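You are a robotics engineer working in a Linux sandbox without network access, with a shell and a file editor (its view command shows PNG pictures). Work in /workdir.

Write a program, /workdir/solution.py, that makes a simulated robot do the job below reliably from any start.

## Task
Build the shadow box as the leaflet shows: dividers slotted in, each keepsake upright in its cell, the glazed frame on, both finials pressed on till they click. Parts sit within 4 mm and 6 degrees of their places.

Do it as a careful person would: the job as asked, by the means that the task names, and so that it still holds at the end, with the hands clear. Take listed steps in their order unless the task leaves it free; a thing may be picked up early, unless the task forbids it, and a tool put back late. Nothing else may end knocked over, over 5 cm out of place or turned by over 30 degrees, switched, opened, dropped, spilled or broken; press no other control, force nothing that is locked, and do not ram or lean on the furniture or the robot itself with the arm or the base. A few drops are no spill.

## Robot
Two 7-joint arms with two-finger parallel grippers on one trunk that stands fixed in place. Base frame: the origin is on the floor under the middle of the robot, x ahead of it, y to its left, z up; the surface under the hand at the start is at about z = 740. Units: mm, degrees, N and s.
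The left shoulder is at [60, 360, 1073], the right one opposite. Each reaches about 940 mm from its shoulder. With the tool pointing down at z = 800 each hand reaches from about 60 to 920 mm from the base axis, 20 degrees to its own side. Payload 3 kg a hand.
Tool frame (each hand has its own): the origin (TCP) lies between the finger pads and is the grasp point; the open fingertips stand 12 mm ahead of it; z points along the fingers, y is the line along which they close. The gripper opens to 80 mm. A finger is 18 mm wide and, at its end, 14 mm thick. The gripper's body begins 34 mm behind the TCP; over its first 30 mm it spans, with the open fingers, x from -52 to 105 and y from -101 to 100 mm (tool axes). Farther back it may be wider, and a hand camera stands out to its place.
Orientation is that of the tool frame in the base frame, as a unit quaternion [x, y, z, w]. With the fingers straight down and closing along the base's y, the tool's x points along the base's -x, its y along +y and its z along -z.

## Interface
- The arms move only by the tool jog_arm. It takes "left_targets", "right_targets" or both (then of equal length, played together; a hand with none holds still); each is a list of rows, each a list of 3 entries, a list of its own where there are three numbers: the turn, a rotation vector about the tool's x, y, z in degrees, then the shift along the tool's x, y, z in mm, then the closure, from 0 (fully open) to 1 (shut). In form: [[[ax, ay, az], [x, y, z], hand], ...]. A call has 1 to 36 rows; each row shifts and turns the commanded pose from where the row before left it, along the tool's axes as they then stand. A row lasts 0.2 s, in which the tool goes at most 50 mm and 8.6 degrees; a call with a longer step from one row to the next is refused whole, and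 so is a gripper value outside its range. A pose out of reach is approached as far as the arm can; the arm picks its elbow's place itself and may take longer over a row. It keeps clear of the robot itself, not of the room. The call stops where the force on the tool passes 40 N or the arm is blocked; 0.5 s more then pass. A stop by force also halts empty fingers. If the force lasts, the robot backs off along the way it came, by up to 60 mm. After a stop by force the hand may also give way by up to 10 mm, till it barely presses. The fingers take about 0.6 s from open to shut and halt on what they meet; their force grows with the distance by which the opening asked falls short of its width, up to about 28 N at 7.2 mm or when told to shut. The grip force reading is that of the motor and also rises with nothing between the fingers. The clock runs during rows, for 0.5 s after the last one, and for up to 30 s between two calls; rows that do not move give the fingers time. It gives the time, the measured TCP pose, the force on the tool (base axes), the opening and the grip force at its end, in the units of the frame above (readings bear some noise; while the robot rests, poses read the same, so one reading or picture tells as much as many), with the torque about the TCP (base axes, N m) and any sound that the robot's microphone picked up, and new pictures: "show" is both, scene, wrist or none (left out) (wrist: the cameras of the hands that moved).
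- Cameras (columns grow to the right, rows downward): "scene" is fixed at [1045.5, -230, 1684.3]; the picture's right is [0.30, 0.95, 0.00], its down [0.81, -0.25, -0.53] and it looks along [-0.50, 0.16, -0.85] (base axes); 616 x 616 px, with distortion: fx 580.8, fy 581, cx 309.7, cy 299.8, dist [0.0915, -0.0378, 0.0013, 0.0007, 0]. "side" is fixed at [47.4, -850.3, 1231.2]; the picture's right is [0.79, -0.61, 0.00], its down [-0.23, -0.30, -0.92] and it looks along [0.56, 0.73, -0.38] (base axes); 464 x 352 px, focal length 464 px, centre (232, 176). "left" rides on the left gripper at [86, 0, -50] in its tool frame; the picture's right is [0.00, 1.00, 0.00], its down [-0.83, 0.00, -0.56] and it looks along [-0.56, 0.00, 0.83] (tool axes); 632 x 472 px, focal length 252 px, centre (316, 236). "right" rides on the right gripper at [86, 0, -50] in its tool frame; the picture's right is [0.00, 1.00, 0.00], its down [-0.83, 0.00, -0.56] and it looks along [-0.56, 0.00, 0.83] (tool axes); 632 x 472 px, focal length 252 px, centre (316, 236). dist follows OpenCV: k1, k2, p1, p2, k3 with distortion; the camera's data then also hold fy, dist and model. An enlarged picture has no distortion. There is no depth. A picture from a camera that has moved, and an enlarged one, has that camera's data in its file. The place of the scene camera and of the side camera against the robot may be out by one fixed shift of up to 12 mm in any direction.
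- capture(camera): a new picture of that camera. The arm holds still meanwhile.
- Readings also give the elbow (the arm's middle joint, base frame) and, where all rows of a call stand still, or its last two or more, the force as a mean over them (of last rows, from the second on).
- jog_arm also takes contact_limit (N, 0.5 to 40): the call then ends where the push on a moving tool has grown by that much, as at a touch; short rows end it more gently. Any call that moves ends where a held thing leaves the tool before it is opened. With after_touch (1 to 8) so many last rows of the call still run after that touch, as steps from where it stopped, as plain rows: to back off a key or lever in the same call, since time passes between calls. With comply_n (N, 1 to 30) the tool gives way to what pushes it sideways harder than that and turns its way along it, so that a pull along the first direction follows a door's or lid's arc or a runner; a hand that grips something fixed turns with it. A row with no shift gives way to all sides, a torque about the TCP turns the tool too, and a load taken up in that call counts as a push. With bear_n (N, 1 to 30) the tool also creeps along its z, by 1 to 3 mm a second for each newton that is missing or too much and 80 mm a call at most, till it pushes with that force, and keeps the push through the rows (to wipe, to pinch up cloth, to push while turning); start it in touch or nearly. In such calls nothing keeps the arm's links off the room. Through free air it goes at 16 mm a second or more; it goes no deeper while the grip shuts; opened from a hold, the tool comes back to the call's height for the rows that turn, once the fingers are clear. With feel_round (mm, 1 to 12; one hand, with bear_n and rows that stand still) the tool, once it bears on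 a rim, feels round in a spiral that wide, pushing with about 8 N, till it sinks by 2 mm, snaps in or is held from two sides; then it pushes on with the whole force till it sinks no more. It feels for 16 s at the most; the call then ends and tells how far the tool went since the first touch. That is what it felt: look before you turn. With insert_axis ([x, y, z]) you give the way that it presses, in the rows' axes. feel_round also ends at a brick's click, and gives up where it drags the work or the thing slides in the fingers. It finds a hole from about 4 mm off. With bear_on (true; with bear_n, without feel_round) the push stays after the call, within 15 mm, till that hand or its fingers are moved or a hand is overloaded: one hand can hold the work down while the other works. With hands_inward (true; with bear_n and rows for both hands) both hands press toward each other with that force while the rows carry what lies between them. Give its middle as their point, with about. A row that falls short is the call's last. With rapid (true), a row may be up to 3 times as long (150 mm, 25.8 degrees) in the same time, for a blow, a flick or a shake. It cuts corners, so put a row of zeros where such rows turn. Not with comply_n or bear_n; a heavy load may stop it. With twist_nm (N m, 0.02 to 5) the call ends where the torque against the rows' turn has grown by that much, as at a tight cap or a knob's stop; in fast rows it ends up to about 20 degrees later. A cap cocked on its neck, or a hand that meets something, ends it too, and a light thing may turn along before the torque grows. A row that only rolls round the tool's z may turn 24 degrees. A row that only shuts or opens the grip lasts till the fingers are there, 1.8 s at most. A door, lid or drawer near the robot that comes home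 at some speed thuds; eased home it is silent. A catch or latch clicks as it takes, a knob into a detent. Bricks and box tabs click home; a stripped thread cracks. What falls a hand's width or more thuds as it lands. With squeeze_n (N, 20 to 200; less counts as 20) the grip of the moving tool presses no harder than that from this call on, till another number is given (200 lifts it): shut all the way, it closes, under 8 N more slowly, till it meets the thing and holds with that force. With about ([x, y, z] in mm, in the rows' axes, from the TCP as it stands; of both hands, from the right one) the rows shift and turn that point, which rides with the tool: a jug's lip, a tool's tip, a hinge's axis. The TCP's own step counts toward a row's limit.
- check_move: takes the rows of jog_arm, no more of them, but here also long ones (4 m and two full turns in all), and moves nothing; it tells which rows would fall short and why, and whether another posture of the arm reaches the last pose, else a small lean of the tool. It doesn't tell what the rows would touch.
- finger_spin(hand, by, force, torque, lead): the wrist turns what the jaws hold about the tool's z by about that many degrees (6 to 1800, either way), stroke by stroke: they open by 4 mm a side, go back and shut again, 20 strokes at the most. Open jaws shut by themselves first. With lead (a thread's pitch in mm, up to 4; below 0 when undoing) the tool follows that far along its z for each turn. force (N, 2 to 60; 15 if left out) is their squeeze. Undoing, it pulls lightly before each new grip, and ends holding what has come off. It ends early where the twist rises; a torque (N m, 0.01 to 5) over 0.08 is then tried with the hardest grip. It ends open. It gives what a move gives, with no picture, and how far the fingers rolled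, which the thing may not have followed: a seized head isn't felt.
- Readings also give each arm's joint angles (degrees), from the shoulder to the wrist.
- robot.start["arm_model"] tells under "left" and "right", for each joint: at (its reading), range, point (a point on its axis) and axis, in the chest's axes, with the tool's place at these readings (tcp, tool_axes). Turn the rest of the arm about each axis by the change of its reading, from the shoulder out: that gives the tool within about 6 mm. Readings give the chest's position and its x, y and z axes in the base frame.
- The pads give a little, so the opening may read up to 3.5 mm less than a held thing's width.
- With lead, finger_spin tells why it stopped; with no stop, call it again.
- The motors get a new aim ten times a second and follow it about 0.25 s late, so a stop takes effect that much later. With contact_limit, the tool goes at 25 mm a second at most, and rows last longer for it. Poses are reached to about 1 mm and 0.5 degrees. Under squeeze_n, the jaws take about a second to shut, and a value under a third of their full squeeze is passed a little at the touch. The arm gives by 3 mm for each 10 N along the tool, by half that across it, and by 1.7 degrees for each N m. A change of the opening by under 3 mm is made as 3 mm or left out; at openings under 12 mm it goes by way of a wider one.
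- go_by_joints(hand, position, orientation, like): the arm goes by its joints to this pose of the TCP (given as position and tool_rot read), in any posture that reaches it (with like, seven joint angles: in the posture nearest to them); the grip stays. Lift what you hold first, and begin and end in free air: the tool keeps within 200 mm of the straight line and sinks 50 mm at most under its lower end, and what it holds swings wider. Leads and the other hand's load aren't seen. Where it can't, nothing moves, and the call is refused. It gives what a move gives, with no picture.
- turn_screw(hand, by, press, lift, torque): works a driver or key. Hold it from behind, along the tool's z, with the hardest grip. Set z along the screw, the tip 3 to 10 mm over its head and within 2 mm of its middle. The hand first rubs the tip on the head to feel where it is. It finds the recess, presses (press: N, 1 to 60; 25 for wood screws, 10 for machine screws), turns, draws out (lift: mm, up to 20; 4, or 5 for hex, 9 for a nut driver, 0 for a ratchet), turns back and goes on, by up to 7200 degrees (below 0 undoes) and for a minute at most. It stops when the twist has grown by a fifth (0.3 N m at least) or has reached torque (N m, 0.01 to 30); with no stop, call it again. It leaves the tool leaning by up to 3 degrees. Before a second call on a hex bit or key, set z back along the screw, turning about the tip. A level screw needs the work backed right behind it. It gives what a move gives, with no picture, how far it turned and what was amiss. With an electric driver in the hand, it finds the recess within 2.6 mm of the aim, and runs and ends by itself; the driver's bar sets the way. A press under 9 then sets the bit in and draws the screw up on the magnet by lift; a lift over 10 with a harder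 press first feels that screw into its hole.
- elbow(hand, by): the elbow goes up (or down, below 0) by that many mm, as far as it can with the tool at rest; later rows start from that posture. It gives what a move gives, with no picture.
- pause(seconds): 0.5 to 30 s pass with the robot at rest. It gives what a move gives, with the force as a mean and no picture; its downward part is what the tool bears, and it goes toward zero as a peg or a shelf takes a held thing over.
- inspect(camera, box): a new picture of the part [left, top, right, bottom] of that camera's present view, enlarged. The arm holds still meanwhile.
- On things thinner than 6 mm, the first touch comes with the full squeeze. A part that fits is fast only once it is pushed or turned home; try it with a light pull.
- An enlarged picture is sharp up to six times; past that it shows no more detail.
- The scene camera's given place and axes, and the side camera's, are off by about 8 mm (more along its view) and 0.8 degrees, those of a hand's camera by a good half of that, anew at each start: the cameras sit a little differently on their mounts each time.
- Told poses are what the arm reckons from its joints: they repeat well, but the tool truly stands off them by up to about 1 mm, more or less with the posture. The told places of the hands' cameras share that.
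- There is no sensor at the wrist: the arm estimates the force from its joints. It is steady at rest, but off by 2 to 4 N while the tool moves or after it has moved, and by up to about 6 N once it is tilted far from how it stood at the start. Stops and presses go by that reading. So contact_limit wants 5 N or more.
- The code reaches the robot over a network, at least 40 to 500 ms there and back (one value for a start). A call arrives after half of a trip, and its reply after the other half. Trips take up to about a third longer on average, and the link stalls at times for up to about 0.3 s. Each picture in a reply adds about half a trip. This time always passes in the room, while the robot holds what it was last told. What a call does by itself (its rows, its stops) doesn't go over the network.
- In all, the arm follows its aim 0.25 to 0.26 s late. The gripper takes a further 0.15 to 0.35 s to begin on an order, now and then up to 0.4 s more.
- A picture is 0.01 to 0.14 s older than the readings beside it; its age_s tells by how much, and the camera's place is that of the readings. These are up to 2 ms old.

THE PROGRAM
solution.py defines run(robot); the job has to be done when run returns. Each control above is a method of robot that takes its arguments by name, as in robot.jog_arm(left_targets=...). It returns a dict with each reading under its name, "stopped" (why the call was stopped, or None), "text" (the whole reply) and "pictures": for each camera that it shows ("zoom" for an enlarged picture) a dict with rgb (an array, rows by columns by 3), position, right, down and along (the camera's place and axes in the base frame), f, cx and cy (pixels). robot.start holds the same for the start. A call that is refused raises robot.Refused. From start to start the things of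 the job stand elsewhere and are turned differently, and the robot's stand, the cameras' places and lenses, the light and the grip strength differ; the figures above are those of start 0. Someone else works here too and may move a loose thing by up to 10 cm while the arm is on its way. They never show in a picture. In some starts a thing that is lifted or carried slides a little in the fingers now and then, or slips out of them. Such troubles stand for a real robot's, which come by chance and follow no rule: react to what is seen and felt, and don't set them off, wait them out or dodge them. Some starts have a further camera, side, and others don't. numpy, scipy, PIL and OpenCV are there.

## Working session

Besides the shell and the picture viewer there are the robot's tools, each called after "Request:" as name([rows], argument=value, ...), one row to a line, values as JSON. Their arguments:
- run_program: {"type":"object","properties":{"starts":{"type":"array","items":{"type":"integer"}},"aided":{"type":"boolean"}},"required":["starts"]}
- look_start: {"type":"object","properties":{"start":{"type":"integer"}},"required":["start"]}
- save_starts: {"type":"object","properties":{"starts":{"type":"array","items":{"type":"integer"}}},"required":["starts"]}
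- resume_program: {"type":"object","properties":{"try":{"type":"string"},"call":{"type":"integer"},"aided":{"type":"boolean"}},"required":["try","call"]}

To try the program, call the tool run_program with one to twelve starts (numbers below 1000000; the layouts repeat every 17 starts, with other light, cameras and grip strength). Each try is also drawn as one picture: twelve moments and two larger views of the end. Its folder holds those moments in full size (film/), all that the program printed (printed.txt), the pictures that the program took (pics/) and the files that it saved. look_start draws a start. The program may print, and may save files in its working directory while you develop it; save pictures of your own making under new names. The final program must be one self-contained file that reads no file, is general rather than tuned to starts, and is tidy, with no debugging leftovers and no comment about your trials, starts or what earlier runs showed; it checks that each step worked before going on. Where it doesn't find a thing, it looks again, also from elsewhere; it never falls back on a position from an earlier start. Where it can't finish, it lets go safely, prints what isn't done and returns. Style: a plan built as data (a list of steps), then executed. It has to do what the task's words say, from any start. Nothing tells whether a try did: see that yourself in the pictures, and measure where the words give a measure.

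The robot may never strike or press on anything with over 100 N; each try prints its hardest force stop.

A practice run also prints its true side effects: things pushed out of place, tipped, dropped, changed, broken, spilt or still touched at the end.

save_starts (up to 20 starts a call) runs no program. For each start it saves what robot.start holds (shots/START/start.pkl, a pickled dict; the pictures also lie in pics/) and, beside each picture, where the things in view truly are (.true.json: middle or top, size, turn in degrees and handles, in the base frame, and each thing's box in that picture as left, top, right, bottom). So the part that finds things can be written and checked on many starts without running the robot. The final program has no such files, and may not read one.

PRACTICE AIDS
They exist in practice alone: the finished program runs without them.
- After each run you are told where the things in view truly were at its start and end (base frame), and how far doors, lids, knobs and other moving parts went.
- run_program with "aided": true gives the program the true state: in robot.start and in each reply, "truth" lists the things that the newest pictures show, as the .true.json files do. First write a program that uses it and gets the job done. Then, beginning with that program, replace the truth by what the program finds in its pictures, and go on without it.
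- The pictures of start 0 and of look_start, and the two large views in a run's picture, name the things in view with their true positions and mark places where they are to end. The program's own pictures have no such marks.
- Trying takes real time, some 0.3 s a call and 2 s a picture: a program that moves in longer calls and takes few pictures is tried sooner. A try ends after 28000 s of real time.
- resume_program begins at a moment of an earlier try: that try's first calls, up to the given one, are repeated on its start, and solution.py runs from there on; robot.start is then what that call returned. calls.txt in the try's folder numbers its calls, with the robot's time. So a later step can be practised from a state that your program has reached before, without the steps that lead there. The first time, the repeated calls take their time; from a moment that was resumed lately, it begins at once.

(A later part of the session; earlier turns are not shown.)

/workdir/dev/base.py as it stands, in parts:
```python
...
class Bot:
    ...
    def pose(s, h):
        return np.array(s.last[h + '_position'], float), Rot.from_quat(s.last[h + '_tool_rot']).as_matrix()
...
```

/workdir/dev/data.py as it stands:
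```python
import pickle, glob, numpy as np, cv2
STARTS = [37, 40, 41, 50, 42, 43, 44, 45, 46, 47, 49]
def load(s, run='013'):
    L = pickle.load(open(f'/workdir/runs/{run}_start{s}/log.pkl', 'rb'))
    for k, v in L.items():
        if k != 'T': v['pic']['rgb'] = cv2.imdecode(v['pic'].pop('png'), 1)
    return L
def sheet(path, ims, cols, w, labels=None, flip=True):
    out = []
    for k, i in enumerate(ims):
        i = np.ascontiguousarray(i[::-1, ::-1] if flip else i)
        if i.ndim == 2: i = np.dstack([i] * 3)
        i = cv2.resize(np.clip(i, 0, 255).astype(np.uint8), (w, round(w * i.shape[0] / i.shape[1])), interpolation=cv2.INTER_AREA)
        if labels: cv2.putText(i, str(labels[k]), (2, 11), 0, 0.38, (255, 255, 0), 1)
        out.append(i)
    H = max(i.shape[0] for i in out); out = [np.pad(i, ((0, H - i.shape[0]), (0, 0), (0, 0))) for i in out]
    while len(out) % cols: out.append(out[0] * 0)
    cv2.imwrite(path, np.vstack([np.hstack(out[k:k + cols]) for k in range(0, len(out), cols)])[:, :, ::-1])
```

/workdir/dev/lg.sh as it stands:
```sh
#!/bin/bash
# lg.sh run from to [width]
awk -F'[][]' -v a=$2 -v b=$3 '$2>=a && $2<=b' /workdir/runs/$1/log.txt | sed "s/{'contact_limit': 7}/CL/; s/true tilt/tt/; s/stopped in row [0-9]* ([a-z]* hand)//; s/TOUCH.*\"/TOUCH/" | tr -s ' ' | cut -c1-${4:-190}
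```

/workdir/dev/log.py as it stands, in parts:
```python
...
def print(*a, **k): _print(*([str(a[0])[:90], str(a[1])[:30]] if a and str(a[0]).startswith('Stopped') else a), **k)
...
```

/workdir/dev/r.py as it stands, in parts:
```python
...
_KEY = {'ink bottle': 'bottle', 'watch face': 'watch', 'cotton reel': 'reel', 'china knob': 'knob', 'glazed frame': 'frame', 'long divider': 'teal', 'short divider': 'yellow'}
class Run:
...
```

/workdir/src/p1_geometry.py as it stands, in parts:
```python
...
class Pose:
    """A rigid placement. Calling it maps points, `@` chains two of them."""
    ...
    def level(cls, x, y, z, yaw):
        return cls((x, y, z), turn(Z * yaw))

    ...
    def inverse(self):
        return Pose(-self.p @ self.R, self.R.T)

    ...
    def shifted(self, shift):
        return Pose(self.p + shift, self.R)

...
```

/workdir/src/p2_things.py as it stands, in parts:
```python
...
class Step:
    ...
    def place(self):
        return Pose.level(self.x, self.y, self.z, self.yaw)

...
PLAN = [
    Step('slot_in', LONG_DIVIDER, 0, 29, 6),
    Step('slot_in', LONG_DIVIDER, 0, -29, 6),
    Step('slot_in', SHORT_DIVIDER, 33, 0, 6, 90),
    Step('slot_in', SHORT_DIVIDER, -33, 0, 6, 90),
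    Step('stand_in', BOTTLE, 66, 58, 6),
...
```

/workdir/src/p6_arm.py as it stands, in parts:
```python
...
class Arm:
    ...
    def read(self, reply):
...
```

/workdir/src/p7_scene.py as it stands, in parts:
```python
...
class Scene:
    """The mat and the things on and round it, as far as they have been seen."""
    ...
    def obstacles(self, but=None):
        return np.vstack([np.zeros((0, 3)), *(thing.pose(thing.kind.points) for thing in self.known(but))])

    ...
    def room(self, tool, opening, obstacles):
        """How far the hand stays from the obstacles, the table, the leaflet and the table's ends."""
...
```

```bash
cd /workdir && F='grep -v -E edges|align|elbow'; n=$(grep -m1 'limit at' runs/025_start150/log.txt | sed 's/^\[\([0-9]*\)\].*/\1/'); dev/lg.sh 025_start150 $((n-22)) $((n+16)) 180 | $F | uniq; echo == 147;  dev/lg.sh 025_start147 310 410 170 | $F | uniq
```

```text
[429] transfer left cost 11.1 open 47.2 drop 2 grip [ 0. 0. 21.] pick [289.7 -56. 768.8] [0. 0. 0. 0.] put [489.6 2.6 777. ] [-0. 0. 0. 35.7]
[436] jog left CL [289.6, -56.2, 768.6] F [1.5, -0.2, -0.4] w 46.9 []
[438] picked w 31.5 short [-0.1 0. -0.1]
[446] jog left CL [490.0, 4.0, 793.0] F [2.6, 1.5, 0.9] w 31.5 [": TOUCH]
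[447] jog left {'contact_limit': 12} [488.6, 1.4, 792.1] F [1.7, 0.7, -0.6] w 31.5 []
[448] jog left {'contact_limit': 12} [489.6, 1.9, 789.1] F [1.4, 0.1, 0.2] w 31.5 []
[449] jog left CL [489.8, 1.9, 774.9] F [0.4, 0.4, 1.3] w 31.5 []
[450] jog left {} [489.9, 2.0, 775.2] F [0.4, 1.4, 1.9] w 35.3 [': the force on the tool passed its limit at 40 N (the readings are from after the stop); the commanded pose is now 
[456] examined case [489.2 2.5 748. ] yaw -90.1 tilt 0.0 ERR [0.7 0.5 0.5] tt 0 yaw -90.0
[463] round rose [459, 461, 463] shift [-0.5 0.7 1.7] tilt 5 like [2.6 2.7 2.6] ERR [ 0.4 0.6 -0.6] tt 0 yaw -104.0
[463] examined rose [489.4 2.6 753.6] yaw 0.0 tilt 0.0 ERR [ 0.4 0.6 -0.6] tt 0 yaw -104.0
[463] misplacement [0.2 0.4]
[463] STEP 9 toadstool at (-66, 0) in the case
== 147
[312] round watch face [308, 310, 312] shift [-1.6 -0. 1.9] tilt 3 like [2.2 2.1 2.3] ERR [ 0.7 -0.1 0.7] tt 0 yaw -154.0
[312] examined watch face [596.4 -49.1 754.2] yaw 0.0 tilt 0.0 ERR [ 0.4 -0.1 0.7] tt 0 yaw -154.0
[312] misplacement [1.6 0.2]
[312] STEP 6 cotton reel at (-66, 58) in the case
[321] round cotton reel [317, 319, 321] shift [-3.2 0.2 4.8] tilt 155 like [2.2 2.7 2.6] ERR [0.1 0.2 0.3] tt 25 yaw 98.0
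[321] examined cotton reel [ 319.9 -265.9 768.7] yaw -179.5 tilt 155.3 ERR [0.1 0.2 0.3] tt 25 yaw 98.0
[321] misplacement [392.8 9.2]
[321] ASIDE cotton reel
[322] transfer right cost 78.2 open 41.8 drop 0 grip [-5.6 0. 10.4] pick [ 329.4 -265.8 761.5] [-0.4 45.3 0. 0.5] put [ 371.7 -267.3 770. ] [-23.5 -32.4 0. -36. ]
[329] jog right CL [328.9, -266.2, 761.9] F [1.8, -2.0, 0.1] w 41.8 []
[331] picked w 26.3 short [ 0.1 0. -0.6]
[335] jog right CL [370.7, -267.4, 769.5] F [-3.0, 1.8, 5.4] w 26.3 []
[342] examined case [540.1 -48.5 748. ] yaw -90.2 tilt 0.0 ERR [0.6 0.5 0.5] tt 0 yaw -90.0
[349] round cotton reel [345, 347, 349] shift [ 5.9 -1.9 -4.6] tilt 90 like [2.7 2.8 2.7] ERR [ 0.1 1.1 -1.3] tt 90 yaw 57.0
[349] examined cotton reel [ 369.7 -265. 760.6] yaw -33.6 tilt 89.6 ERR [ 0.1 1.1 -1.3] tt 90 yaw 57.0
[349] misplacement [362.3 5.8]
[349] ASIDE cotton reel
[350] transfer right cost 22.9 open 41.8 drop 0 grip [ 5.3 0. 15.3] pick [ 382.4 -273.5 766. ] [ 15.3 23. -0. 146.4] put [ 379.6 -269.6 766.4] [ 0. 52. -0. 0.]
[353] jog right CL [382.2, -273.4, 766.9] F [-1.5, -1.0, 0.9] w 42.1 []
[355] picked w 26.3 short [ 0.9 0. -0.3]
[361] jog right CL [380.5, -269.6, 765.8] F [0.3, -1.5, -0.1] w 26.3 []
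[369] examined case [540.4 -48.7 748. ] yaw -90.1 tilt 0.0 ERR [0.9 0.3 0.5] tt 0 yaw -90.0
[377] round cotton reel [373, 375, 377] shift [ 3.7 0.3 -2.2] tilt 1 like [2.6 2.9 2.8] ERR [0.5 0.7 0. ] tt 180 yaw -105.0
[377] examined cotton reel [ 378.6 -269.2 747.3] yaw 0.0 tilt 0.0 ERR [ 0.6 0.8 -0.2] tt 180 yaw -105.0
[377] misplacement [361.1 6.7]
[383] transfer right cost 0.9 open 41.8 drop 0 grip [ 0. 0. 30.] pick [ 378.6 -269.2 777.3] [0. 0. 0. 0.] put [598.5 17.2 784. ] [-0. 0. 0. -0.1]
[388] jog right CL [378.8, -269.4, 777.1] F [-1.8, 0.1, 0.9] w 41.8 []
[390] picked w 26.3 short [ 0.2 0. -0.1]
[399] jog right CL [598.3, 16.8, 783.3] F [-2.0, -0.2, 1.7] w 26.3 [": TOUCH]
[406] examined case [540.3 -48.7 748. ] yaw -90.3 tilt 0.0 ERR [0.8 0.3 0.5] tt 0 yaw -90.0
[407] check right hand would fall short: row 2, 3 (row 2: joint 1 at its end (1 is at the shoulder); short by 36.0 mm and 2.0 degrees; another posture of the arm reaches 
[408] check right hand would fall short: row 2, 3 (row 2: joint 1 at its end (1 is at the shoulder); short by 36.0 mm and 2.0 degrees; another posture of the arm reaches 
```

```bash
cd /workdir && cat > dev/tl.py <<'EOF'
"""tl.py run: when did built-in keepsakes shift relative to the case (by truth)"""
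exec(open('dev/r.py').read())
for name in sys.argv[1:]:
    R=Run(name); last={}; out=[]
    for v in R.L['views']:
        T=v['truth'] or []; c=[t for t in T if 'case' in t['name']]
        if not c: continue
        c=c[0]; ds=[t for t in T if 'yellow' in t['name'] or 'teal' in t['name']]
        C=Pose.level(*c['centre'][:2],748,c['yaw'])@Pose((0,-9.5,0))
        for st in PLAN[4:13]:
            for t in T:
                if _KEY.get(st.kind.name,st.kind.name) in t['name']:
                    e=C.inverse(t['centre'])[:2]-(st.x,st.y)
                    if np.linalg.norm(e)<15:
                        k=st.kind.name
                        if k not in last: last[k]=e; out.append(f"{v['n']}:{k[:5]}={e}") if np.linalg.norm(e)>2.4 else 0
                        elif np.linalg.norm(e-last[k])>2.2: out.append(f"{v['n']}:{k[:5]}->{e}"); last[k]=e
    print(name[-3:],' '.join(out))
EOF
python dev/tl.py $(cd runs; ls -d 025_* 020_start12[89] 020_start13*); cat > /tmp/q.py <<'EOF'
exec(open('dev/r.py').read())
np.set_printoptions(precision=2)
sc=Scene(); sc.mat=Pose.level(600,0,740,-90); sc.case.pose=Pose.level(600,0,748,-90)
for p,st in zip(sc.parts[:4],PLAN): p.pose=sc.case.pose@st.place
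ob=sc.obstacles()
for st in PLAN[4:13]:
    k=st.kind; g=k.grips[0]
    print(k.name[:6],[np.array([max(sc.room((sc.case.pose@st.place@t@g.pose).shifted(Z*d),g.width+rel,ob) for t in k.turns) for d in (-2,0,2,4)]) for rel in (0,3,4)])
EOF
python /tmp/q.py
```

```text
128 370:ink b->[0.9 0.3] 403:watch=[-0.2 -3.5] 668:china->[ 0.8 -1.5]
129 413:thimb->[0.  0.5] 899:thimb->[-1.5 -1.9] 941:ink b->[-2.3  0.3]
131 306:ink b=[0.  2.5] 438:thimb->[1.  1.5] 482:rose->[-1.   1.5] 528:ink b->[-1.   0.5] 734:cotto->[-1.8 -3.7]
132 496:cotto->[ 1.  -0.5] 722:rose->[-1.   0.5] 722:china->[-0.   0.5]
136 329:ink b->[ 0.2 -1.3] 551:cotto->[-0.8 -0.7] 793:cog->[1.2 0.4]
137 302:ink b=[ 2.  -2.5] 313:ink b->[0.  0.5]
138 384:cotto->[-1.  -0.5] 484:thimb->[ 1.  -0.5] 575:nest->[2.  0.5] 665:cog->[ 1.8 -1.4]
139 253:ink b=[3.  1.5] 264:ink b->[1.  0.5] 298:watch=[2.  1.5] 568:watch->[0.  2.5] 612:cog->[0.  1.5]
140 306:watch=[-1.1  2.5] 396:thimb=[ 2.8 -1.7] 452:cotto->[-0.2 -0.3] 452:thimb->[-0.2 -1.7] 497:ink b->[-0.1  0.4] 704:rose->[-3.2 -0.4] 704:toads->[-1.2 -0.3]
141 779:cog->[-1.2 -0.3]
142 
143 347:cotto=[-3.  -0.5] 357:cotto->[-1.   0.5]
144 351:watch->[-1.  -1.5] 439:rose->[ 0.  -0.5] 475:toads=[ 0.  -2.5] 788:toads->[ 0.8 -0.4] 1010:ink b->[-1.2 -0.6] 1254:ink b->[-2.   1.5] 1254:cotto->[-2.   0.5] 1254:nest->[1.  1.5] 1404:ink b->[ 0.  -0.5]
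147 628:rose->[ 1.  -0.5] 896:cotto->[ 0.  -0.5]
149 387:thimb=[ 1.  -2.5] 489:thimb->[ 1.4 -0.2] 741:nest->[0.4 0.8]
150 279:ink b->[ 0.  -0.5] 407:thimb->[-2.   0.5] 670:ink b->[-5.   0.5] 670:watch->[-6.   1.5] 670:cotto->[-5.   1.5] 670:nest->[-2.  -0.5]
ink bo [array([10.35, 10.35, 10.35, 10.35]), array([8.85, 8.85, 8.85, 8.85]), array([8.35, 8.35, 8.35, 8.35])]
watch  [array([-2.52, -1.78, -0.92, -0.36]), array([-3.15, -2.71, -1.78, -1.18]), array([-3.65, -2.98, -2.04, -1.5 ])]
cotton [array([3.7, 3.7, 3.7, 3.7]), array([2.46, 2.46, 2.46, 2.46]), array([2., 2., 2., 2.])]
thimbl [array([4.99, 5.95, 6.5 , 6.5 ]), array([3.74, 4.77, 5.62, 5.62]), array([3.37, 4.34, 5.32, 5.32])]
rose [array([-0.4 ,  0.77,  1.43,  1.7 ]), array([-1.02, -0.43,  0.58,  0.77]), array([-1.52, -0.43,  0.08,  0.39])]
toadst [array([0.07, 1.24, 1.79, 1.79]), array([-0.55, -0.05,  0.74,  0.74]), array([-1.05, -0.05,  0.24,  0.24])]
nest [array([9.8, 9.8, 9.8, 9.8]), array([8.3, 8.3, 8.3, 8.3]), array([7.8, 7.8, 7.8, 7.8])]
china  [array([1.89, 2.84, 3.15, 3.15]), array([0.76, 1.72, 1.99, 1.99]), array([0.59, 1.32, 1.56, 1.56])]
cog [array([4.43, 5.67, 6.91, 8.15]), array([2.97, 4.17, 5.41, 6.65]), array([2.62, 3.67, 4.91, 6.15])]
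```

```bash
cd /workdir; ls; wc -l src/*; ls dev; ls -d try* run* 2>/dev/null | tail
```

```text
dev
pics
runs
shots
solution.py
src
start0
truth_all.txt
view
   15 src/p0_head.py
   83 src/p1_geometry.py
  201 src/p2_things.py
  179 src/p3_vision.py
  104 src/p4_round.py
   77 src/p5_search.py
  115 src/p6_arm.py
  215 src/p7_scene.py
  281 src/p8_looking.py
  301 src/p9_build.py
 1571 total
base.py
cal.pkl
data.py
e1.py
e10.py
e11.py
e2.py
e3.py
e4.py
e5.py
e6.py
e7.py
e8.py
e9.py
fitcase.py
h.py
lg.sh
log.py
m_left.npy
m_right.npy
meas.py
mk.py
mont.py
ov.py
pv.py
r.py
sub.py
t1.py
t_case.py
t_col.py
t_f.py
t_g.py
t_geo.py
t_leaf.py
t_r.py
t_s.py
t_shape.py
t_v.py
tl.py
trial.py
wb.pkl
x1.py
x2.py
runs
```

```bash
cd /workdir; cat src/p0* src/p1* src/p2*
```

```text
"""Build the shadow box: dividers, keepsakes, glazed frame, finials.

The hand cameras are calibrated on the empty case, every part is found by laying a model of
its shape and colour on the pictures, and each step of PLAN is checked before the next begins.
Units: mm, degrees, N.
"""
import itertools
import math
from dataclasses import dataclass

import cv2
import numpy as np
from scipy.ndimage import gaussian_filter, uniform_filter1d
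from scipy.optimize import minimize

# ---------------------------------------------------------------- geometry

X, Y, Z = np.eye(3)
SIDES = np.array([-1, 1])
CIRCLE = np.array([(math.cos(a), math.sin(a), 0) for a in np.radians(np.arange(0, 360, 15))])
SPHERE = np.vstack([np.roll(CIRCLE, k, axis=1) for k in range(3)])


def unit(vector):
    return np.asarray(vector, float) / max(np.linalg.norm(vector), 1e-9)


def turn(vector):
    """The rotation matrix of a rotation vector in degrees."""
    return cv2.Rodrigues(np.radians(np.asarray(vector, float)))[0]


def angle_between(a, b):
    return math.degrees(math.acos(np.clip(unit(a) @ unit(b), -1, 1)))


def heading(vector):
    return math.degrees(math.atan2(vector[1], vector[0]))


def swing(a, b):
    """The rotation vector that takes direction a to direction b by the shortest way."""
    axis = np.cross(a, b)
    return (unit(axis) if np.linalg.norm(axis) > 1e-9 else X) * angle_between(a, b)


def wrapped(angle, middle=0.0, period=360.0):
    return (angle - middle + period / 2) % period - period / 2 + middle


def corners(xs, ys, zs):
    return np.array(list(itertools.product(xs, ys, zs)), float)


class Pose:
    """A rigid placement. Calling it maps points, `@` chains two of them."""

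    def __init__(self, p=(0, 0, 0), R=np.eye(3)):
        self.p, self.R = np.array(p, float), R

    @classmethod
    def level(cls, x, y, z, yaw):
        return cls((x, y, z), turn(Z * yaw))

    def __call__(self, points):
        return np.asarray(points, float) @ self.R.T + self.p

    def __matmul__(self, other):
        return Pose(self(other.p), self.R @ other.R)

    @property
    def inverse(self):
        return Pose(-self.p @ self.R, self.R.T)

    @property
    def yaw(self):
        return heading(self.R[:, 0])

    @property
    def tilt(self):
        return angle_between(self.R[:, 2], Z)

    def shifted(self, shift):
        return Pose(self.p + shift, self.R)

    def at_height(self, z):
        return Pose((*self.p[:2], z), self.R)

    def nudged(self, change):
        """Shifted (first three numbers) and turned (last three) in its own axes."""
        return self @ Pose(change[:3], turn(change[3:]))


def pointing_down(yaw=0.0, lean=0.0):
    """Tool axes with the fingers down; with lean they point ahead, away from the camera's side."""
    return turn(Z * yaw) @ turn(Y * -lean) @ np.diag([-1.0, 1.0, -1.0])


# ---------------------------------------------------------------- the things

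TABLE_Z, MAT_Z, RACK_Z = 740.0, 748.0, 753.0
FINGERTIP = 12.0    # ahead of the TCP


@dataclass(frozen=True)
class Paint:
    """A colour: hue, chroma and log2 brightness against the surroundings, each with its spread."""

    hue: tuple
    chroma: tuple
    light: tuple

    def misfit(self, colours):
        along, across, light = np.moveaxis(colours @ turn(Z * self.hue[0]), -1, 0)
        return (((along - self.chroma[0]) / self.chroma[1]) ** 2 + (across / self.width) ** 2
                + ((light - self.light[0]) / self.light[1]) ** 2)

    @property
    def width(self):
        return 0.02 + max(self.chroma) * math.radians(self.hue[1])

    def match(self, colours):
        return ramp(self.misfit(colours), 12, 4)

    def density(self, colours):
        return (1 + self.misfit(colours) / 10) ** -6.5 / (15 * self.width * self.chroma[1] * self.light[1])


GREEN = Paint((134, 6), (0.43, 0.11), (-0.4, 0.5))
BLUE = Paint((223, 5), (0.52, 0.12), (0.1, 0.5))
PURPLE = Paint((272, 4), (0.46, 0.1), (0.15, 0.45))
PINK = Paint((347, 7), (0.44, 0.11), (0.4, 0.5))
ORANGE = Paint((22, 2), (0.72, 0.07), (0.6, 0.45))
RED = Paint((2, 3), (0.63, 0.07), (-0.2, 0.6))
TAN = Paint((28, 2), (0.45, 0.07), (0.3, 0.5))
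BROWN = Paint((25, 4), (0.35, 0.09), (-0.4, 0.4))
GOLD = Paint((38, 3), (0.70, 0.09), (0.0, 0.7))
EGG = Paint((198, 5), (0.21, 0.04), (0.7, 0.45))
WHITE = Paint((20, 10), (0.08, 0.04), (0.85, 0.25))
CREAM = Paint((27, 8), (0.14, 0.04), (0.3, 0.45))
SILVER = Paint((25, 15), (0.05, 0.08), (-0.4, 0.4))
BLACK = Paint((10, 15), (0.05, 0.06), (-1.8, 0.45))
BLACKER_THAN_SHADE = Paint((10, 15), (0.06, 0.07), (-2.0, 0.3))
TEAL = Paint((181, 5), (0.44, 0.09), (-0.1, 0.6))
YELLOW = Paint((39, 2), (0.72, 0.06), (0.1, 0.6))
GILT = Paint((38, 2), (0.61, 0.06), (0.2, 0.6))
GREY = Paint((30, 45), (-0.04, 0.09), (0.0, 0.7))
DARK = Paint((0, 45), (0.04, 0.1), (-1.8, 0.45))


@dataclass(frozen=True)
class Grip:
    """A way to hold a thing: the tool's pose in the thing's axes, and the opening that it reads."""

    pose: Pose
    width: float
    cost: float


@dataclass(eq=False)
class Round:
    """A kind of thing turned about its upright axis; its origin is the middle of its foot."""

    name: str
    hold: tuple         # height of the fingertips, and the opening there, when held from above
    waist: tuple        # height and opening at the part by which it is held when it lies
    marks: list         # (paint, radius, height) of discs that tell it from afar
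    layers: list        # (paint, outline as (radius, height) pairs) of convex layers, lowest first

    def __post_init__(self):
        self.rings = [np.vstack([CIRCLE * r + Z * z for r, z in outline]) for _, outline in self.layers]
        self.layer_heights = np.array([ring[:, 2].mean() for ring in self.rings])
        self.points, self.solids = np.vstack(self.rings), []
        self.height, self.foot = self.points[:, 2].max(), self.layers[0][1][0][0]
        self.middle = Z * self.height / 2
        self.radius = np.linalg.norm(self.points - self.middle, axis=1).max()
        self.turns = [Pose.level(0, 0, 0, yaw) for yaw in range(0, 360, 18)]
        self.grips = [self.grip(self.hold[0] + 3 + abs(lean) / 12, self.hold[1], lean, 3, abs(lean) / 3)
                      for lean in sorted(range(-40, 41, 8), key=abs)]
        self.turning_grips = [self.grip(*self.waist, side * lean, 6, 0)
                              for lean in range(30, 180, 8) for side in SIDES]

    @staticmethod
    def grip(height, width, lean, depth, cost):
        R = pointing_down(0, lean)
        return Grip(Pose(Z * height - R[:, 2] * (FINGERTIP - depth), R), width, cost)

    def lying(self, middle, axis):
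        """The pose that puts its middle there and its upright axis along `axis`."""
        R = turn(Z * heading(axis)) @ turn(Y * angle_between(axis, Z))
        return Pose(middle - R @ self.middle, R)


@dataclass(eq=False)
class Box:
    """A kind of rectangular thing; its origin is the middle of its underside, x its long way."""

    name: str
    paint: Paint
    tint: tuple             # weights of red, green and blue by which it stands out
    outside: tuple          # half length, half width and the two heights of the edges that show
    inside: tuple = None    # the same for its hollow
    studs: tuple = ()       # tops of what sticks out of it
    grips: tuple = ()

    def __post_init__(self):
        self.half, self.height = np.array(self.outside[:2]), self.outside[3]
        self.middle = Z * self.height / 2
        self.turns = [Pose(), Pose.level(0, 0, 0, 180)]
        (x, y), heights = self.half, (0, self.height)
        self.hull = corners(x * SIDES, y * SIDES, heights)
        self.solids = [self.hull]
        if self.inside:
            self.solids = [corners(side * np.array(xs), side * np.array(ys), heights) for side in SIDES
                           for xs, ys in (((-x, x), (self.inside[1], y)), ((self.inside[0], x), (-y, y)))]
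        rims = [np.linspace(a, b, math.ceil(np.linalg.norm(a - b) / 1.5) + 1)
                for solid in self.solids for a, b in solid[1::2][[[0, 1], [1, 3], [3, 2], [2, 0]]]]
        self.points = np.vstack([*rims, *(CIRCLE * 3 + stud for stud in self.studs), self.hull])


DIVIDER_GRIPS = sorted((Grip(Pose((x, 0, 25), pointing_down(yaw, lean)), 3.5, abs(x) / 6 + abs(lean) / 2)
                        for x in (0, 16, -16, 56, -56) for yaw in (0, 180) for lean in (0, 10, -10, 20, -20)),
                       key=lambda grip: grip.cost)
FRAME_GRIPS = [Grip(Pose((x, y, 16.8), pointing_down(yaw + flip)), 15.6, cost)
               for x, y, yaw, cost in ((0, 91, 0, 0), (103, 0, 90, 12)) for flip in (0, 180)]
RING = np.array([0, 105.5, 4])

MAT = Box('mat', GREY, (-1, 0, 1), (420, 170, 8, 8))
RACK = Box('rack', BROWN, (1, 0, -1), (65, 70, 0, 16))
CASE = Box('case', DARK, (-0.33, -0.33, -0.33), (108.6, 96.65, 0.5, 34), (96.7, 84.8, 6.7, 33.8),
           studs=((-103, 0, 53), (103, 0, 53), RING))
FRAME = Box('glazed frame', GILT, (0.5, 0.5, -1), (110.7, 98.7, 11.6, 11.6), (95, 83, 11.6, 11.6), grips=FRAME_GRIPS)
LONG_DIVIDER = Box('long divider', TEAL, (-1, 0.5, 0.5), (100, 2, 0, 27), grips=DIVIDER_GRIPS)
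SHORT_DIVIDER = Box('short divider', YELLOW, (0.3, 0.7, -1), (88, 2, 0, 27), grips=DIVIDER_GRIPS)

BOTTLE = Round('ink bottle', (17.5, 13.5), (7, 26), [(GREEN, 12, 12)],
               [(GREEN, [(13.3, 0), (13.5, 13.5), (7, 17)]), (GREEN, [(7.3, 17), (7, 25)])])
WATCH = Round('watch face', (5, 34.8), (5, 34.8), [(WHITE, 16, 11)],
              [(SILVER, [(17.8, 0), (18, 9), (17, 11)]), (WHITE, [(16.3, 11)])])
REEL = Round('cotton reel', (18, 26.8), (12.5, 26.8), [(RED, 13, 4), (TAN, 13, 25)],
             [(TAN, [(14, 0), (14, 3)]), (RED, [(12.7, 3), (12.7, 22)]), (TAN, [(14, 22), (14, 25)])])
THIMBLE = Round('thimble', (10, 17.8), (9, 19), [(BLUE, 10, 10)], [(BLUE, [(10.5, 0), (9, 16), (5, 22)])])
ROSE = Round('rose', (9, 32.2), (9, 32.2), [(PINK, 15, 12)], [(PINK, [(13, 1), (17, 10), (16, 14), (10, 17.5)])])
TOADSTOOL = Round('toadstool', (11, 31.2), (14, 31.2), [(ORANGE, 15, 17)],
                  [(CREAM, [(13, 0), (11.5, 3)]), (CREAM, [(7, 3), (7, 11)]),
                   (ORANGE, [(7, 11), (15.5, 12), (16.5, 16), (13, 22.5), (6, 26)])])
NEST = Round('nest', (15, 14.6), (8, 36.6), [(EGG, 7, 19), (BROWN, 18, 10)],
             [(BROWN, [(15, 0), (19, 5), (18.5, 12.5)]), (EGG, [(8, 14), (8, 20), (4, 24)])])
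KNOB = Round('china knob', (11, 28.5), (13.5, 28.5), [(PURPLE, 14, 15)],
             [(GOLD, [(11, 0), (11, 2), (6, 3)]), (GOLD, [(6, 3), (6, 9)]),
              (PURPLE, [(6, 9), (15, 10), (15, 17.5), (8, 22), (4, 23)])])
COG = Round('cog', (6, 14.8), (2, 35.6), [(GOLD, 16, 5)],
            [(GOLD, [(17.5, 0), (17.5, 4)]), (GOLD, [(7.5, 4), (7.5, 12)]), (GOLD, [(4, 12)])])
FINIAL = Round('finial', (3.5, 14), (5, 14), [(BLACKER_THAN_SHADE, 7, 7)],
               [(BLACK, [(7.5, 0), (7.5, 8), (6, 13), (2, 17)])])


# ---------------------------------------------------------------- the plan


@dataclass(frozen=True)
class Step:
    """One step of the leaflet. The place is in the case's axes: x from peg to peg, y to the ring."""

    action: str
    kind: object
    x: float
    y: float
    z: float
    yaw: float = 0

    @property
    def place(self):
        return Pose.level(self.x, self.y, self.z, self.yaw)

    def __str__(self):
        return f'{self.kind.name} at ({self.x}, {self.y}) in the case'


PLAN = [
    Step('slot_in', LONG_DIVIDER, 0, 29, 6),
    Step('slot_in', LONG_DIVIDER, 0, -29, 6),
    Step('slot_in', SHORT_DIVIDER, 33, 0, 6, 90),
    Step('slot_in', SHORT_DIVIDER, -33, 0, 6, 90),
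    Step('stand_in', BOTTLE, 66, 58, 6),
    Step('stand_in', WATCH, 0, 58, 6),
    Step('stand_in', REEL, -66, 58, 6),
    Step('stand_in', THIMBLE, 66, 0, 6),
    Step('stand_in', ROSE, 0, 0, 6),
    Step('stand_in', TOADSTOOL, -66, 0, 6),
    Step('stand_in', NEST, 66, -58, 6),
    Step('stand_in', KNOB, 0, -58, 6),
    Step('stand_in', COG, -66, -58, 6),
    Step('lay_on', FRAME, 0, 0, 34),
    Step('press_on', FINIAL, 103, 0, 46.5),
    Step('press_on', FINIAL, -103, 0, 46.5),
]
```

```bash
cd /workdir; cat src/p3* src/p4* src/p5*
```

```text
# ---------------------------------------------------------------- pictures


def ramp(values, zero, one):
    return np.clip((values - zero) / (one - zero), 0, 1)


def fill_hull(image, pixels, value):
    hull = cv2.convexHull(np.clip(pixels * 16, -1e6, 1e6).round().astype(np.int32))
    cv2.fillConvexPoly(image, hull, value, shift=4)


class View:
    """A picture of a hand's camera, together with where that hand stood."""

    def __init__(self, picture, arm):
        self.arm, self.tool, self.opening, self.load = arm, arm.measured, arm.opening, arm.load_hulls()
        u, _, v = np.linalg.svd(np.stack([picture[k] for k in ('right', 'down', 'along')], 1))
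        self.told = Pose(picture['position'], u @ v)
        self.f = picture['f']
        self.centre = np.array([picture['cx'], picture['cy']]) - 0.5
        self.raw = cv2.GaussianBlur(picture['rgb'].astype(np.float32), (0, 0), 0.7)
        self.size = np.array(self.raw.shape[1::-1])

    @property
    def camera(self):
        return self.told @ self.arm.mount

    @property
    def rgb(self):
        return self.raw * self.arm.white_balance

    def project(self, points, camera=None):
        seen = (camera or self.camera).inverse(points)
        return seen[..., :2] / np.maximum(seen[..., 2:], 1.0) * self.f + self.centre

    def sample(self, image, pixels):
        """The image's values at these pixels; NaN outside it."""
        rows = pixels.reshape(len(pixels), -1, 2).astype(np.float32)
        values = cv2.remap(image.astype(np.float32), rows, None, cv2.INTER_LINEAR, borderValue=(np.nan,) * 4)
        return values.reshape(pixels.shape[:-1] + image.shape[2:])

    def clear_of(self, hulls=()):
        """1 where neither the gripper nor one of these convex bodies is in the way, else NaN."""
        clear = np.ones(self.raw.shape[:2], np.float32)
        inner = self.opening / 2 - 1
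        fingers = [[*corners((-10, 10), (side * inner, side * (inner + 17)), (-6, 13)),
                    *corners((-13, 13), (side * (inner + 8), side * (inner + 52)), (-36,))]
                   for side in (-1, 1)]
        palm = corners((-52, 24), (-101, 101), (-34, -40))
        for hull in [*map(self.tool, fingers), self.tool(palm), *self.load, *hulls]:
            if self.camera.inverse(hull)[:, 2].max() > 1:
                fill_hull(clear, self.project(hull), np.nan)
        return clear

    def colours(self, distance):
        """Each pixel's chroma (two numbers) and log2 brightness against the 40 mm or so round it."""
        rgb = self.rgb
        top = rgb.max(2)
        shrink = min(1.0, distance / self.f / 4)
        small = cv2.resize(np.minimum(top, 255), None, fx=shrink, fy=shrink, interpolation=cv2.INTER_AREA)
        around = cv2.resize(cv2.medianBlur(small.astype(np.uint8), 21).astype(np.float32), tuple(self.size))
        hue = np.radians(cv2.cvtColor(rgb, cv2.COLOR_RGB2HSV)[..., 0])
        chroma = (top - rgb.min(2)) / (top + 8)
        return np.dstack([chroma * np.cos(hue), chroma * np.sin(hue), np.log2((top + 4) / (around + 4))])


# ---------------------------------------------------------------- straight-edged things


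def box_edges(kind, eye):
    """The edges that bound a box and its hollow as seen from `eye`: (start, end, outward)."""
    edges = []
    for shape, sense in ((kind.outside, 1), (kind.inside, -1)):
        if not shape:
            continue
        half, low, high = np.array([*shape[:2], 0]), shape[2], shape[3]
        facing = {(axis, side): eye[axis] * side > half[axis] for axis in (0, 1) for side in SIDES}
        for (axis, side), faces_eye in facing.items():
            out, along = np.eye(3)[axis] * side, np.eye(3)[1 - axis] * half * 0.87
            middle = out * half + Z * (low if faces_eye == (sense > 0) else high)
            edges.append((middle - along, middle + along, out * sense))
        for x, y in itertools.product(SIDES, SIDES):
            if sense > 0 and high - low > 20 and facing[0, x] != facing[1, y]:
                corner = half * (x, y, 0)
                edges.append((corner + Z * (low + 3), corner + Z * (high - 3), np.array([x, y, 0])))
    return edges


class EdgePoints:
    """Points of a model's edges, each with the pixel where a view shows that edge."""

    def __init__(self, view, kind, pose, reach):
        edges = box_edges(kind, pose.inverse(view.camera.p))
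        start, end, outward = (np.array(part)[:, None] for part in zip(*edges))
        points = start + (end - start) * np.linspace(0, 1, 30)[:, None]
        pixels = view.project(pose(points))
        along = view.project(pose(points + (end - start) * 1e-3)) - pixels
        normals = along[..., ::-1] * (-1, 1) / (np.linalg.norm(along, axis=2, keepdims=True) + 1e-9)
        normals *= np.sign(((view.project(pose(points + outward)) - pixels) * normals).sum(2))[..., None]
        scale = view.f / np.linalg.norm(pose(points) - view.camera.p, axis=2)
        steps = np.linspace(-1, 1, 41) * np.maximum(reach * scale, 2.5)[..., None]
        rays = pixels[:, :, None] + normals[:, :, None] * steps[..., None]
        width = np.maximum(steps[..., 1:2, None] - steps[..., :1, None], 0.75) * normals[:, :, None]
        image = view.rgb * view.clear_of()[..., None]
        before, after = view.sample(image, rays - width), view.sample(image, rays + width)
        change = np.nan_to_num(before - after)
        fall = change @ kind.tint if reach > 2 else np.linalg.norm(change, axis=3) / 1.7
        light = np.nan_to_num(before + after).mean(3) / 2
        contrast = fall / (light + 25)
        votes = uniform_filter1d(np.minimum(contrast, 0.6), 9 if reach > 2 else 3, axis=1)
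        best = np.clip(votes.argmax(2), 1, 39)[..., None]
        near = np.abs(np.arange(41) - best) * (steps[..., 1:2] - steps[..., :1]) <= 1.6
        weights = (np.maximum(fall, 0) * light) ** 2 * near + 1e-9
        offsets = (weights * steps).sum(2) / weights.sum(2)
        self.visible = np.isfinite(view.sample(image, pixels)[..., 0])
        found = self.visible & (np.take_along_axis(contrast, best, 2)[..., 0] > 0.025)
        self.view, self.points, self.normals = view, points[found], normals[found]
        self.pixels = (pixels + normals * offsets[..., None])[found]
        self.scale = scale[found]

    def errors(self, pose, camera=None):
        """By how many mm each point misses its edge."""
        gap = self.view.project(pose(self.points), camera) - self.pixels
        return (gap * self.normals).sum(1) / self.scale


def least_squares(errors, start, leeway, tolerance):
    """Robust Gauss-Newton; `leeway` is how far each number is expected to lie from zero."""
    x, leeway = np.array(start, float), np.array(leeway, float)
    for _ in range(5):
        r = errors(x)
        J = np.stack([(errors(x + step) - r) / 1e-3 for step in np.eye(len(x)) * 1e-3], 1)
        weighted = J.T / (1 + (r / tolerance) ** 2) ** 2 / 8
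        x -= np.linalg.solve(weighted @ J + np.diag(leeway ** -2), weighted @ r + x / leeway ** 2)
    return x


def narrowing(reach):
    return [r for r in (36, 22, 14, 9, 5, 3) if r <= reach] + [1.8, 1.2, 1.2]


def agreement(found, errors):
    """The share of the visible edge points that lie where the model has them."""
    return (np.abs(errors) < 0.6).sum() / max(sum(f.visible.sum() for f in found), 30)


def best_fit(fits):
    return max(fits, key=lambda fit: fit[1])


def fit_edges(kind, pose, views, reach, leeway=(20, 20, 0.01, 0.01, 0.01, 10)):
    """The pose near this one that lays the kind's edges on those in the views, and how well."""
    change = np.zeros(6)
    for span in narrowing(reach):
        found = [EdgePoints(view, kind, pose.nudged(change), span) for view in views]

        def errors(x):
            return np.concatenate([f.errors(pose.nudged(x)) for f in found])

        change = least_squares(errors, change, leeway, span / 2.5)
    return pose.nudged(change), agreement(found, errors(change))


def calibrate(arm, case, views):
    """From views of the empty case: its pose, how well that fits, and the camera's seat on the hand."""
    case, x = case.at_height(MAT_Z), np.zeros(12)
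    leeway = [4, 4, 8, 0.5, 0.5, 0.5, 30, 30, 0.5, 0.01, 0.01, 10]
    for span in [36, *narrowing(36)]:
        arm.mount = Pose().nudged(x[:6])
        found = [EdgePoints(view, CASE, case.nudged(x[6:]), span) for view in views]

        def errors(y):
            return np.concatenate([f.errors(case.nudged(y[6:]), f.view.told.nudged(y[:6])) for f in found])

        x = least_squares(errors, x, leeway, span / 2.5)
    return case.nudged(x[6:]), agreement(found, errors(x)), Pose().nudged(x[:6])


# ---------------------------------------------------------------- round things


class Patch:
    """The part of a view round a thing, with each pixel's odds for each of its paints."""

    SIZE = 140
    LOW, BIN, BINS = np.array([-1, -1, -3]), np.array([0.025, 0.025, 0.12]), (80, 80, 42)

    def __init__(self, view, kind, pose, reach, hulls):
        middle = pose(kind.middle)
        distance = np.linalg.norm(middle - view.camera.p)
        outline = view.project(middle + (kind.radius + reach + 6) * SPHERE)
        self.origin, self.zoom = outline.min(0), self.SIZE / np.ptp(outline, axis=0)
        pixels = np.dstack(np.meshgrid(*[np.arange(self.SIZE)] * 2)) / self.zoom + self.origin
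        colours = view.sample(view.colours(distance) * view.clear_of(hulls)[..., None], pixels)
        self.seen, self.colours = np.isfinite(colours[..., 0]), np.nan_to_num(colours)
        bins = np.clip((self.colours - self.LOW) / self.BIN, 0, np.array(self.BINS) - 1).astype(int)
        self.bins = np.ravel_multi_index(np.moveaxis(bins, 2, 0), self.BINS)
        steps = [np.linalg.norm(np.diff(colours * (3, 3, 1), axis=axis), axis=2) for axis in (0, 1)]
        steps = [np.nan_to_num(step) for step in steps]
        self.edges = [60 * np.clip(step - gaussian_filter(step, 3), 0, 0.1) for step in steps]
        self.view, self.camera, self.kind = view, view.camera, kind
        self.per_mm = self.SIZE / (2 * (kind.radius + reach + 6))
        self.learn(pose, reach)

    def labels(self, pose):
        """For each pixel, the number of the layer of the thing that it would show, else 0."""
        image = np.zeros((self.SIZE, self.SIZE), np.uint8)
        eye_height = (self.camera.p - pose.p) @ pose.R[:, 2]
        for number in np.argsort(-np.abs(self.kind.layer_heights - eye_height)):
            pixels = self.view.project(pose(self.kind.rings[number]), self.camera)
            fill_hull(image, (pixels - self.origin) * self.zoom, int(number) + 1)
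        return image

    def density(self, where):
        counts = np.bincount(self.bins[where & self.seen], minlength=math.prod(self.BINS))
        smooth = gaussian_filter(counts.reshape(self.BINS).astype(np.float32), 1.0, truncate=3)
        return smooth.ravel()[self.bins] / (counts.sum() + 30) / self.BIN.prod()

    def learn(self, pose, doubt):
        """Learn the colours round the thing and, once its pose is in little doubt, on it."""
        labels = self.labels(pose)
        away = cv2.distanceTransform((labels == 0).astype(np.uint8), cv2.DIST_L2, 3) / self.per_mm
        ground = self.density((away > doubt) & (away < doubt + 8)) + 0.3
        odds = [np.zeros(labels.shape)]
        for number, (paint, _) in enumerate(self.kind.layers, 1):
            density = paint.density(self.colours)
            if doubt < 2:
                core = cv2.erode((labels == number).astype(np.uint8), np.ones((5, 5))) > 0
                density = 0.3 * density + 0.7 * self.density(core)
            odds.append(np.clip(np.log((density + 0.3) / ground), -3, 3) * self.seen)
        self.odds = np.stack(odds).astype(np.float32)

    def evidence(self, pose):
        """The summed log odds, by area in mm^2, for the thing being at this pose."""
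        labels = self.labels(pose)
        outline = sum(edge[np.diff(labels, axis=axis) != 0].sum() for axis, edge in enumerate(self.edges))
        return (np.take_along_axis(self.odds, labels[None], 0).sum() + outline) / self.per_mm ** 2

    def likeness(self, pose):
        """The mean log odds where the thing would show; 0 if too little of it is in view."""
        labels = self.labels(pose)
        shown = max(((labels > 0) & self.seen).sum(), 0.5 * (self.kind.radius * self.per_mm) ** 2)
        return np.take_along_axis(self.odds, labels[None], 0).sum() / shown


def climb(patches, pose, steps):
    """The best pose nearby; `steps` are first steps along x, y, z and about two axes, 0 for none."""
    steps, kind = np.array(steps, float), patches[0].kind
    free = np.diag(steps)[steps > 0]

    def moved(x):
        change = x @ free
        R = pose.R @ turn([*change[3:], 0])
        return Pose(pose(kind.middle) + change[:3] - R @ kind.middle, R)

    def cost(x):
        return -sum(patch.evidence(moved(x)) for patch in patches)

    simplex = np.vstack([np.zeros(len(free)), np.eye(len(free))])
    best = minimize(cost, simplex[0], method='Nelder-Mead',
                    options={'initial_simplex': simplex, 'xatol': 0.04, 'fatol': np.inf, 'maxfev': 260})
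    return moved(best.x)


def fit_round(patches, pose, reach):
    """The pose of a round thing near this one, whichever way up it lies; upright in case of doubt."""
    kind = patches[0].kind

    def merit(guess):
        evidence = sum(patch.evidence(guess) for patch in patches)
        return evidence - 0.08 * abs(evidence) * (guess.tilt > 60)

    pose = climb(patches, pose, (reach / 2, reach / 2, 2, 0, 0))
    overturned = [-Z, *(turn(axis * tilt) @ Z for axis in CIRCLE[::3] for tilt in (70, 115))]
    for doubt in (1.5, 0.75):
        middle = pose(kind.middle)
        guesses = sorted((kind.lying(middle, axis) for axis in overturned), key=merit)[-3:]
        guesses += [pose, kind.lying(middle, Z)]
        pose = max((climb(patches, guess, (1.5, 1.5, 1.5, 15, 15)) for guess in guesses), key=merit)
        for patch in patches:
            patch.learn(pose, doubt)
    return climb(patches, pose, (0.6, 0.6, 0.6, 4, 4))


# ---------------------------------------------------------------- searching the table


class Map:
    """Views laid onto a horizontal grid, to look for shapes by their true size and colour."""

    def __init__(self, views, low, high, step, hulls=()):
        self.step, self.views = step, views
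        axes = [np.arange(a, b, step) for a, b in zip(low[:2], high[:2])]
        self.xy = np.stack(np.meshgrid(*axes, indexing='ij'), -1)
        self.colours = [view.colours(130) * view.clear_of(hulls)[..., None] for view in views]

    def at(self, heights):
        return np.dstack([self.xy, np.broadcast_to(heights, self.xy.shape[:2])])

    def layers(self, paint, *heights):
        """For each view, how well each cell shows the paint at all these heights; NaN if unseen."""
        layers = []
        for view, colours in zip(self.views, self.colours):
            match, layer = paint.match(colours), 1.0
            for z in heights:
                points = self.at(z)
                steep = np.linalg.norm(points - view.camera.p, axis=2) < 1.9 * (view.camera.p[2] - z)
                layer = layer * np.where(steep, view.sample(match, view.project(points)), np.nan)
            layers.append(layer)
        return np.array(layers, np.float32)

    def stencil(self, radius, yaw=0.0):
        """The coordinates, in axes turned by yaw, of the cells round a point."""
        span = np.arange(-math.ceil(radius / self.step), math.ceil(radius / self.step) + 1) * self.step
        return np.stack(np.meshgrid(span, span, indexing='ij'), -1) @ turn(Z * yaw)[:2, :2]

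    @staticmethod
    def means(layers, *shapes):
        """For each shape, the layers' mean under it at each cell."""
        count = np.isfinite(layers).sum(0)
        both = np.dstack([np.nansum(layers, 0) / np.maximum(count, 1), count > 0]).astype(np.float32)
        for shape in shapes:
            sums = cv2.filter2D(both, -1, shape / np.float32(shape.sum()), borderType=cv2.BORDER_CONSTANT)
            yield sums[..., 0] / np.maximum(sums[..., 1], 0.8)

    def peaks(self, score, count):
        for _ in range(count):
            cell = np.unravel_index(score.argmax(), score.shape)
            yield cell
            score = np.where(np.linalg.norm(self.xy - self.xy[cell], axis=2) < 25, -1, score)

    def seek_round(self, kind, ground):
        """The likeliest places of a round thing, as (score, pose), given the ground's height at each cell."""
        scores = []
        for paint, radius, height in kind.marks:
            cells = self.stencil(radius + 16)
            distance = np.linalg.norm(cells, axis=2)
            ring = (distance > radius + 5) & (distance < radius + 16)
            sectors = (ring & (cells @ way[:2] > 0.87 * distance) for way in CIRCLE[::3])
            on, *beside = self.means(self.layers(paint, ground + height), distance <= radius, *sectors)
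            scores.append(on - np.sort(beside, 0)[-3:].mean(0))
        score = (scores[0] + np.mean(scores, 0)) / 2
        return [(score[cell], Pose((*self.xy[cell], ground[cell]))) for cell in self.peaks(score, 10)]

    def seek_box(self, kind, base, yaws=range(0, 180, 3)):
        """The likeliest places of a box, as (score, pose); a box looks the same turned half round."""
        heights = (10, 24) if kind.grips is DIVIDER_GRIPS else (kind.height,)
        layers = self.layers(kind.paint, *(base + height for height in heights))
        band = kind.half[0] - kind.inside[0] if kind.inside else np.inf
        scores = []
        for yaw in yaws:
            along, across = np.moveaxis(kind.half - np.abs(self.stencil(np.hypot(*kind.half) + 20, yaw)), 2, 0)
            depth = np.minimum(along, across)
            flanks = [(np.abs(along + 10) < 5) & (across >= 0), (np.abs(across + 10) < 5) & (along >= 0),
                      np.abs(depth - band - 22) < 8]
            on, *beside = self.means(layers, (depth >= 0) & (depth <= band), *(f for f in flanks if f.any()))
            scores.append(on - np.max(beside, 0))
        score, best = np.max(scores, 0), np.argmax(scores, 0)
        return [(score[cell], Pose.level(*self.xy[cell], base, yaws[best[cell]])) for cell in self.peaks(score, 3)]
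```

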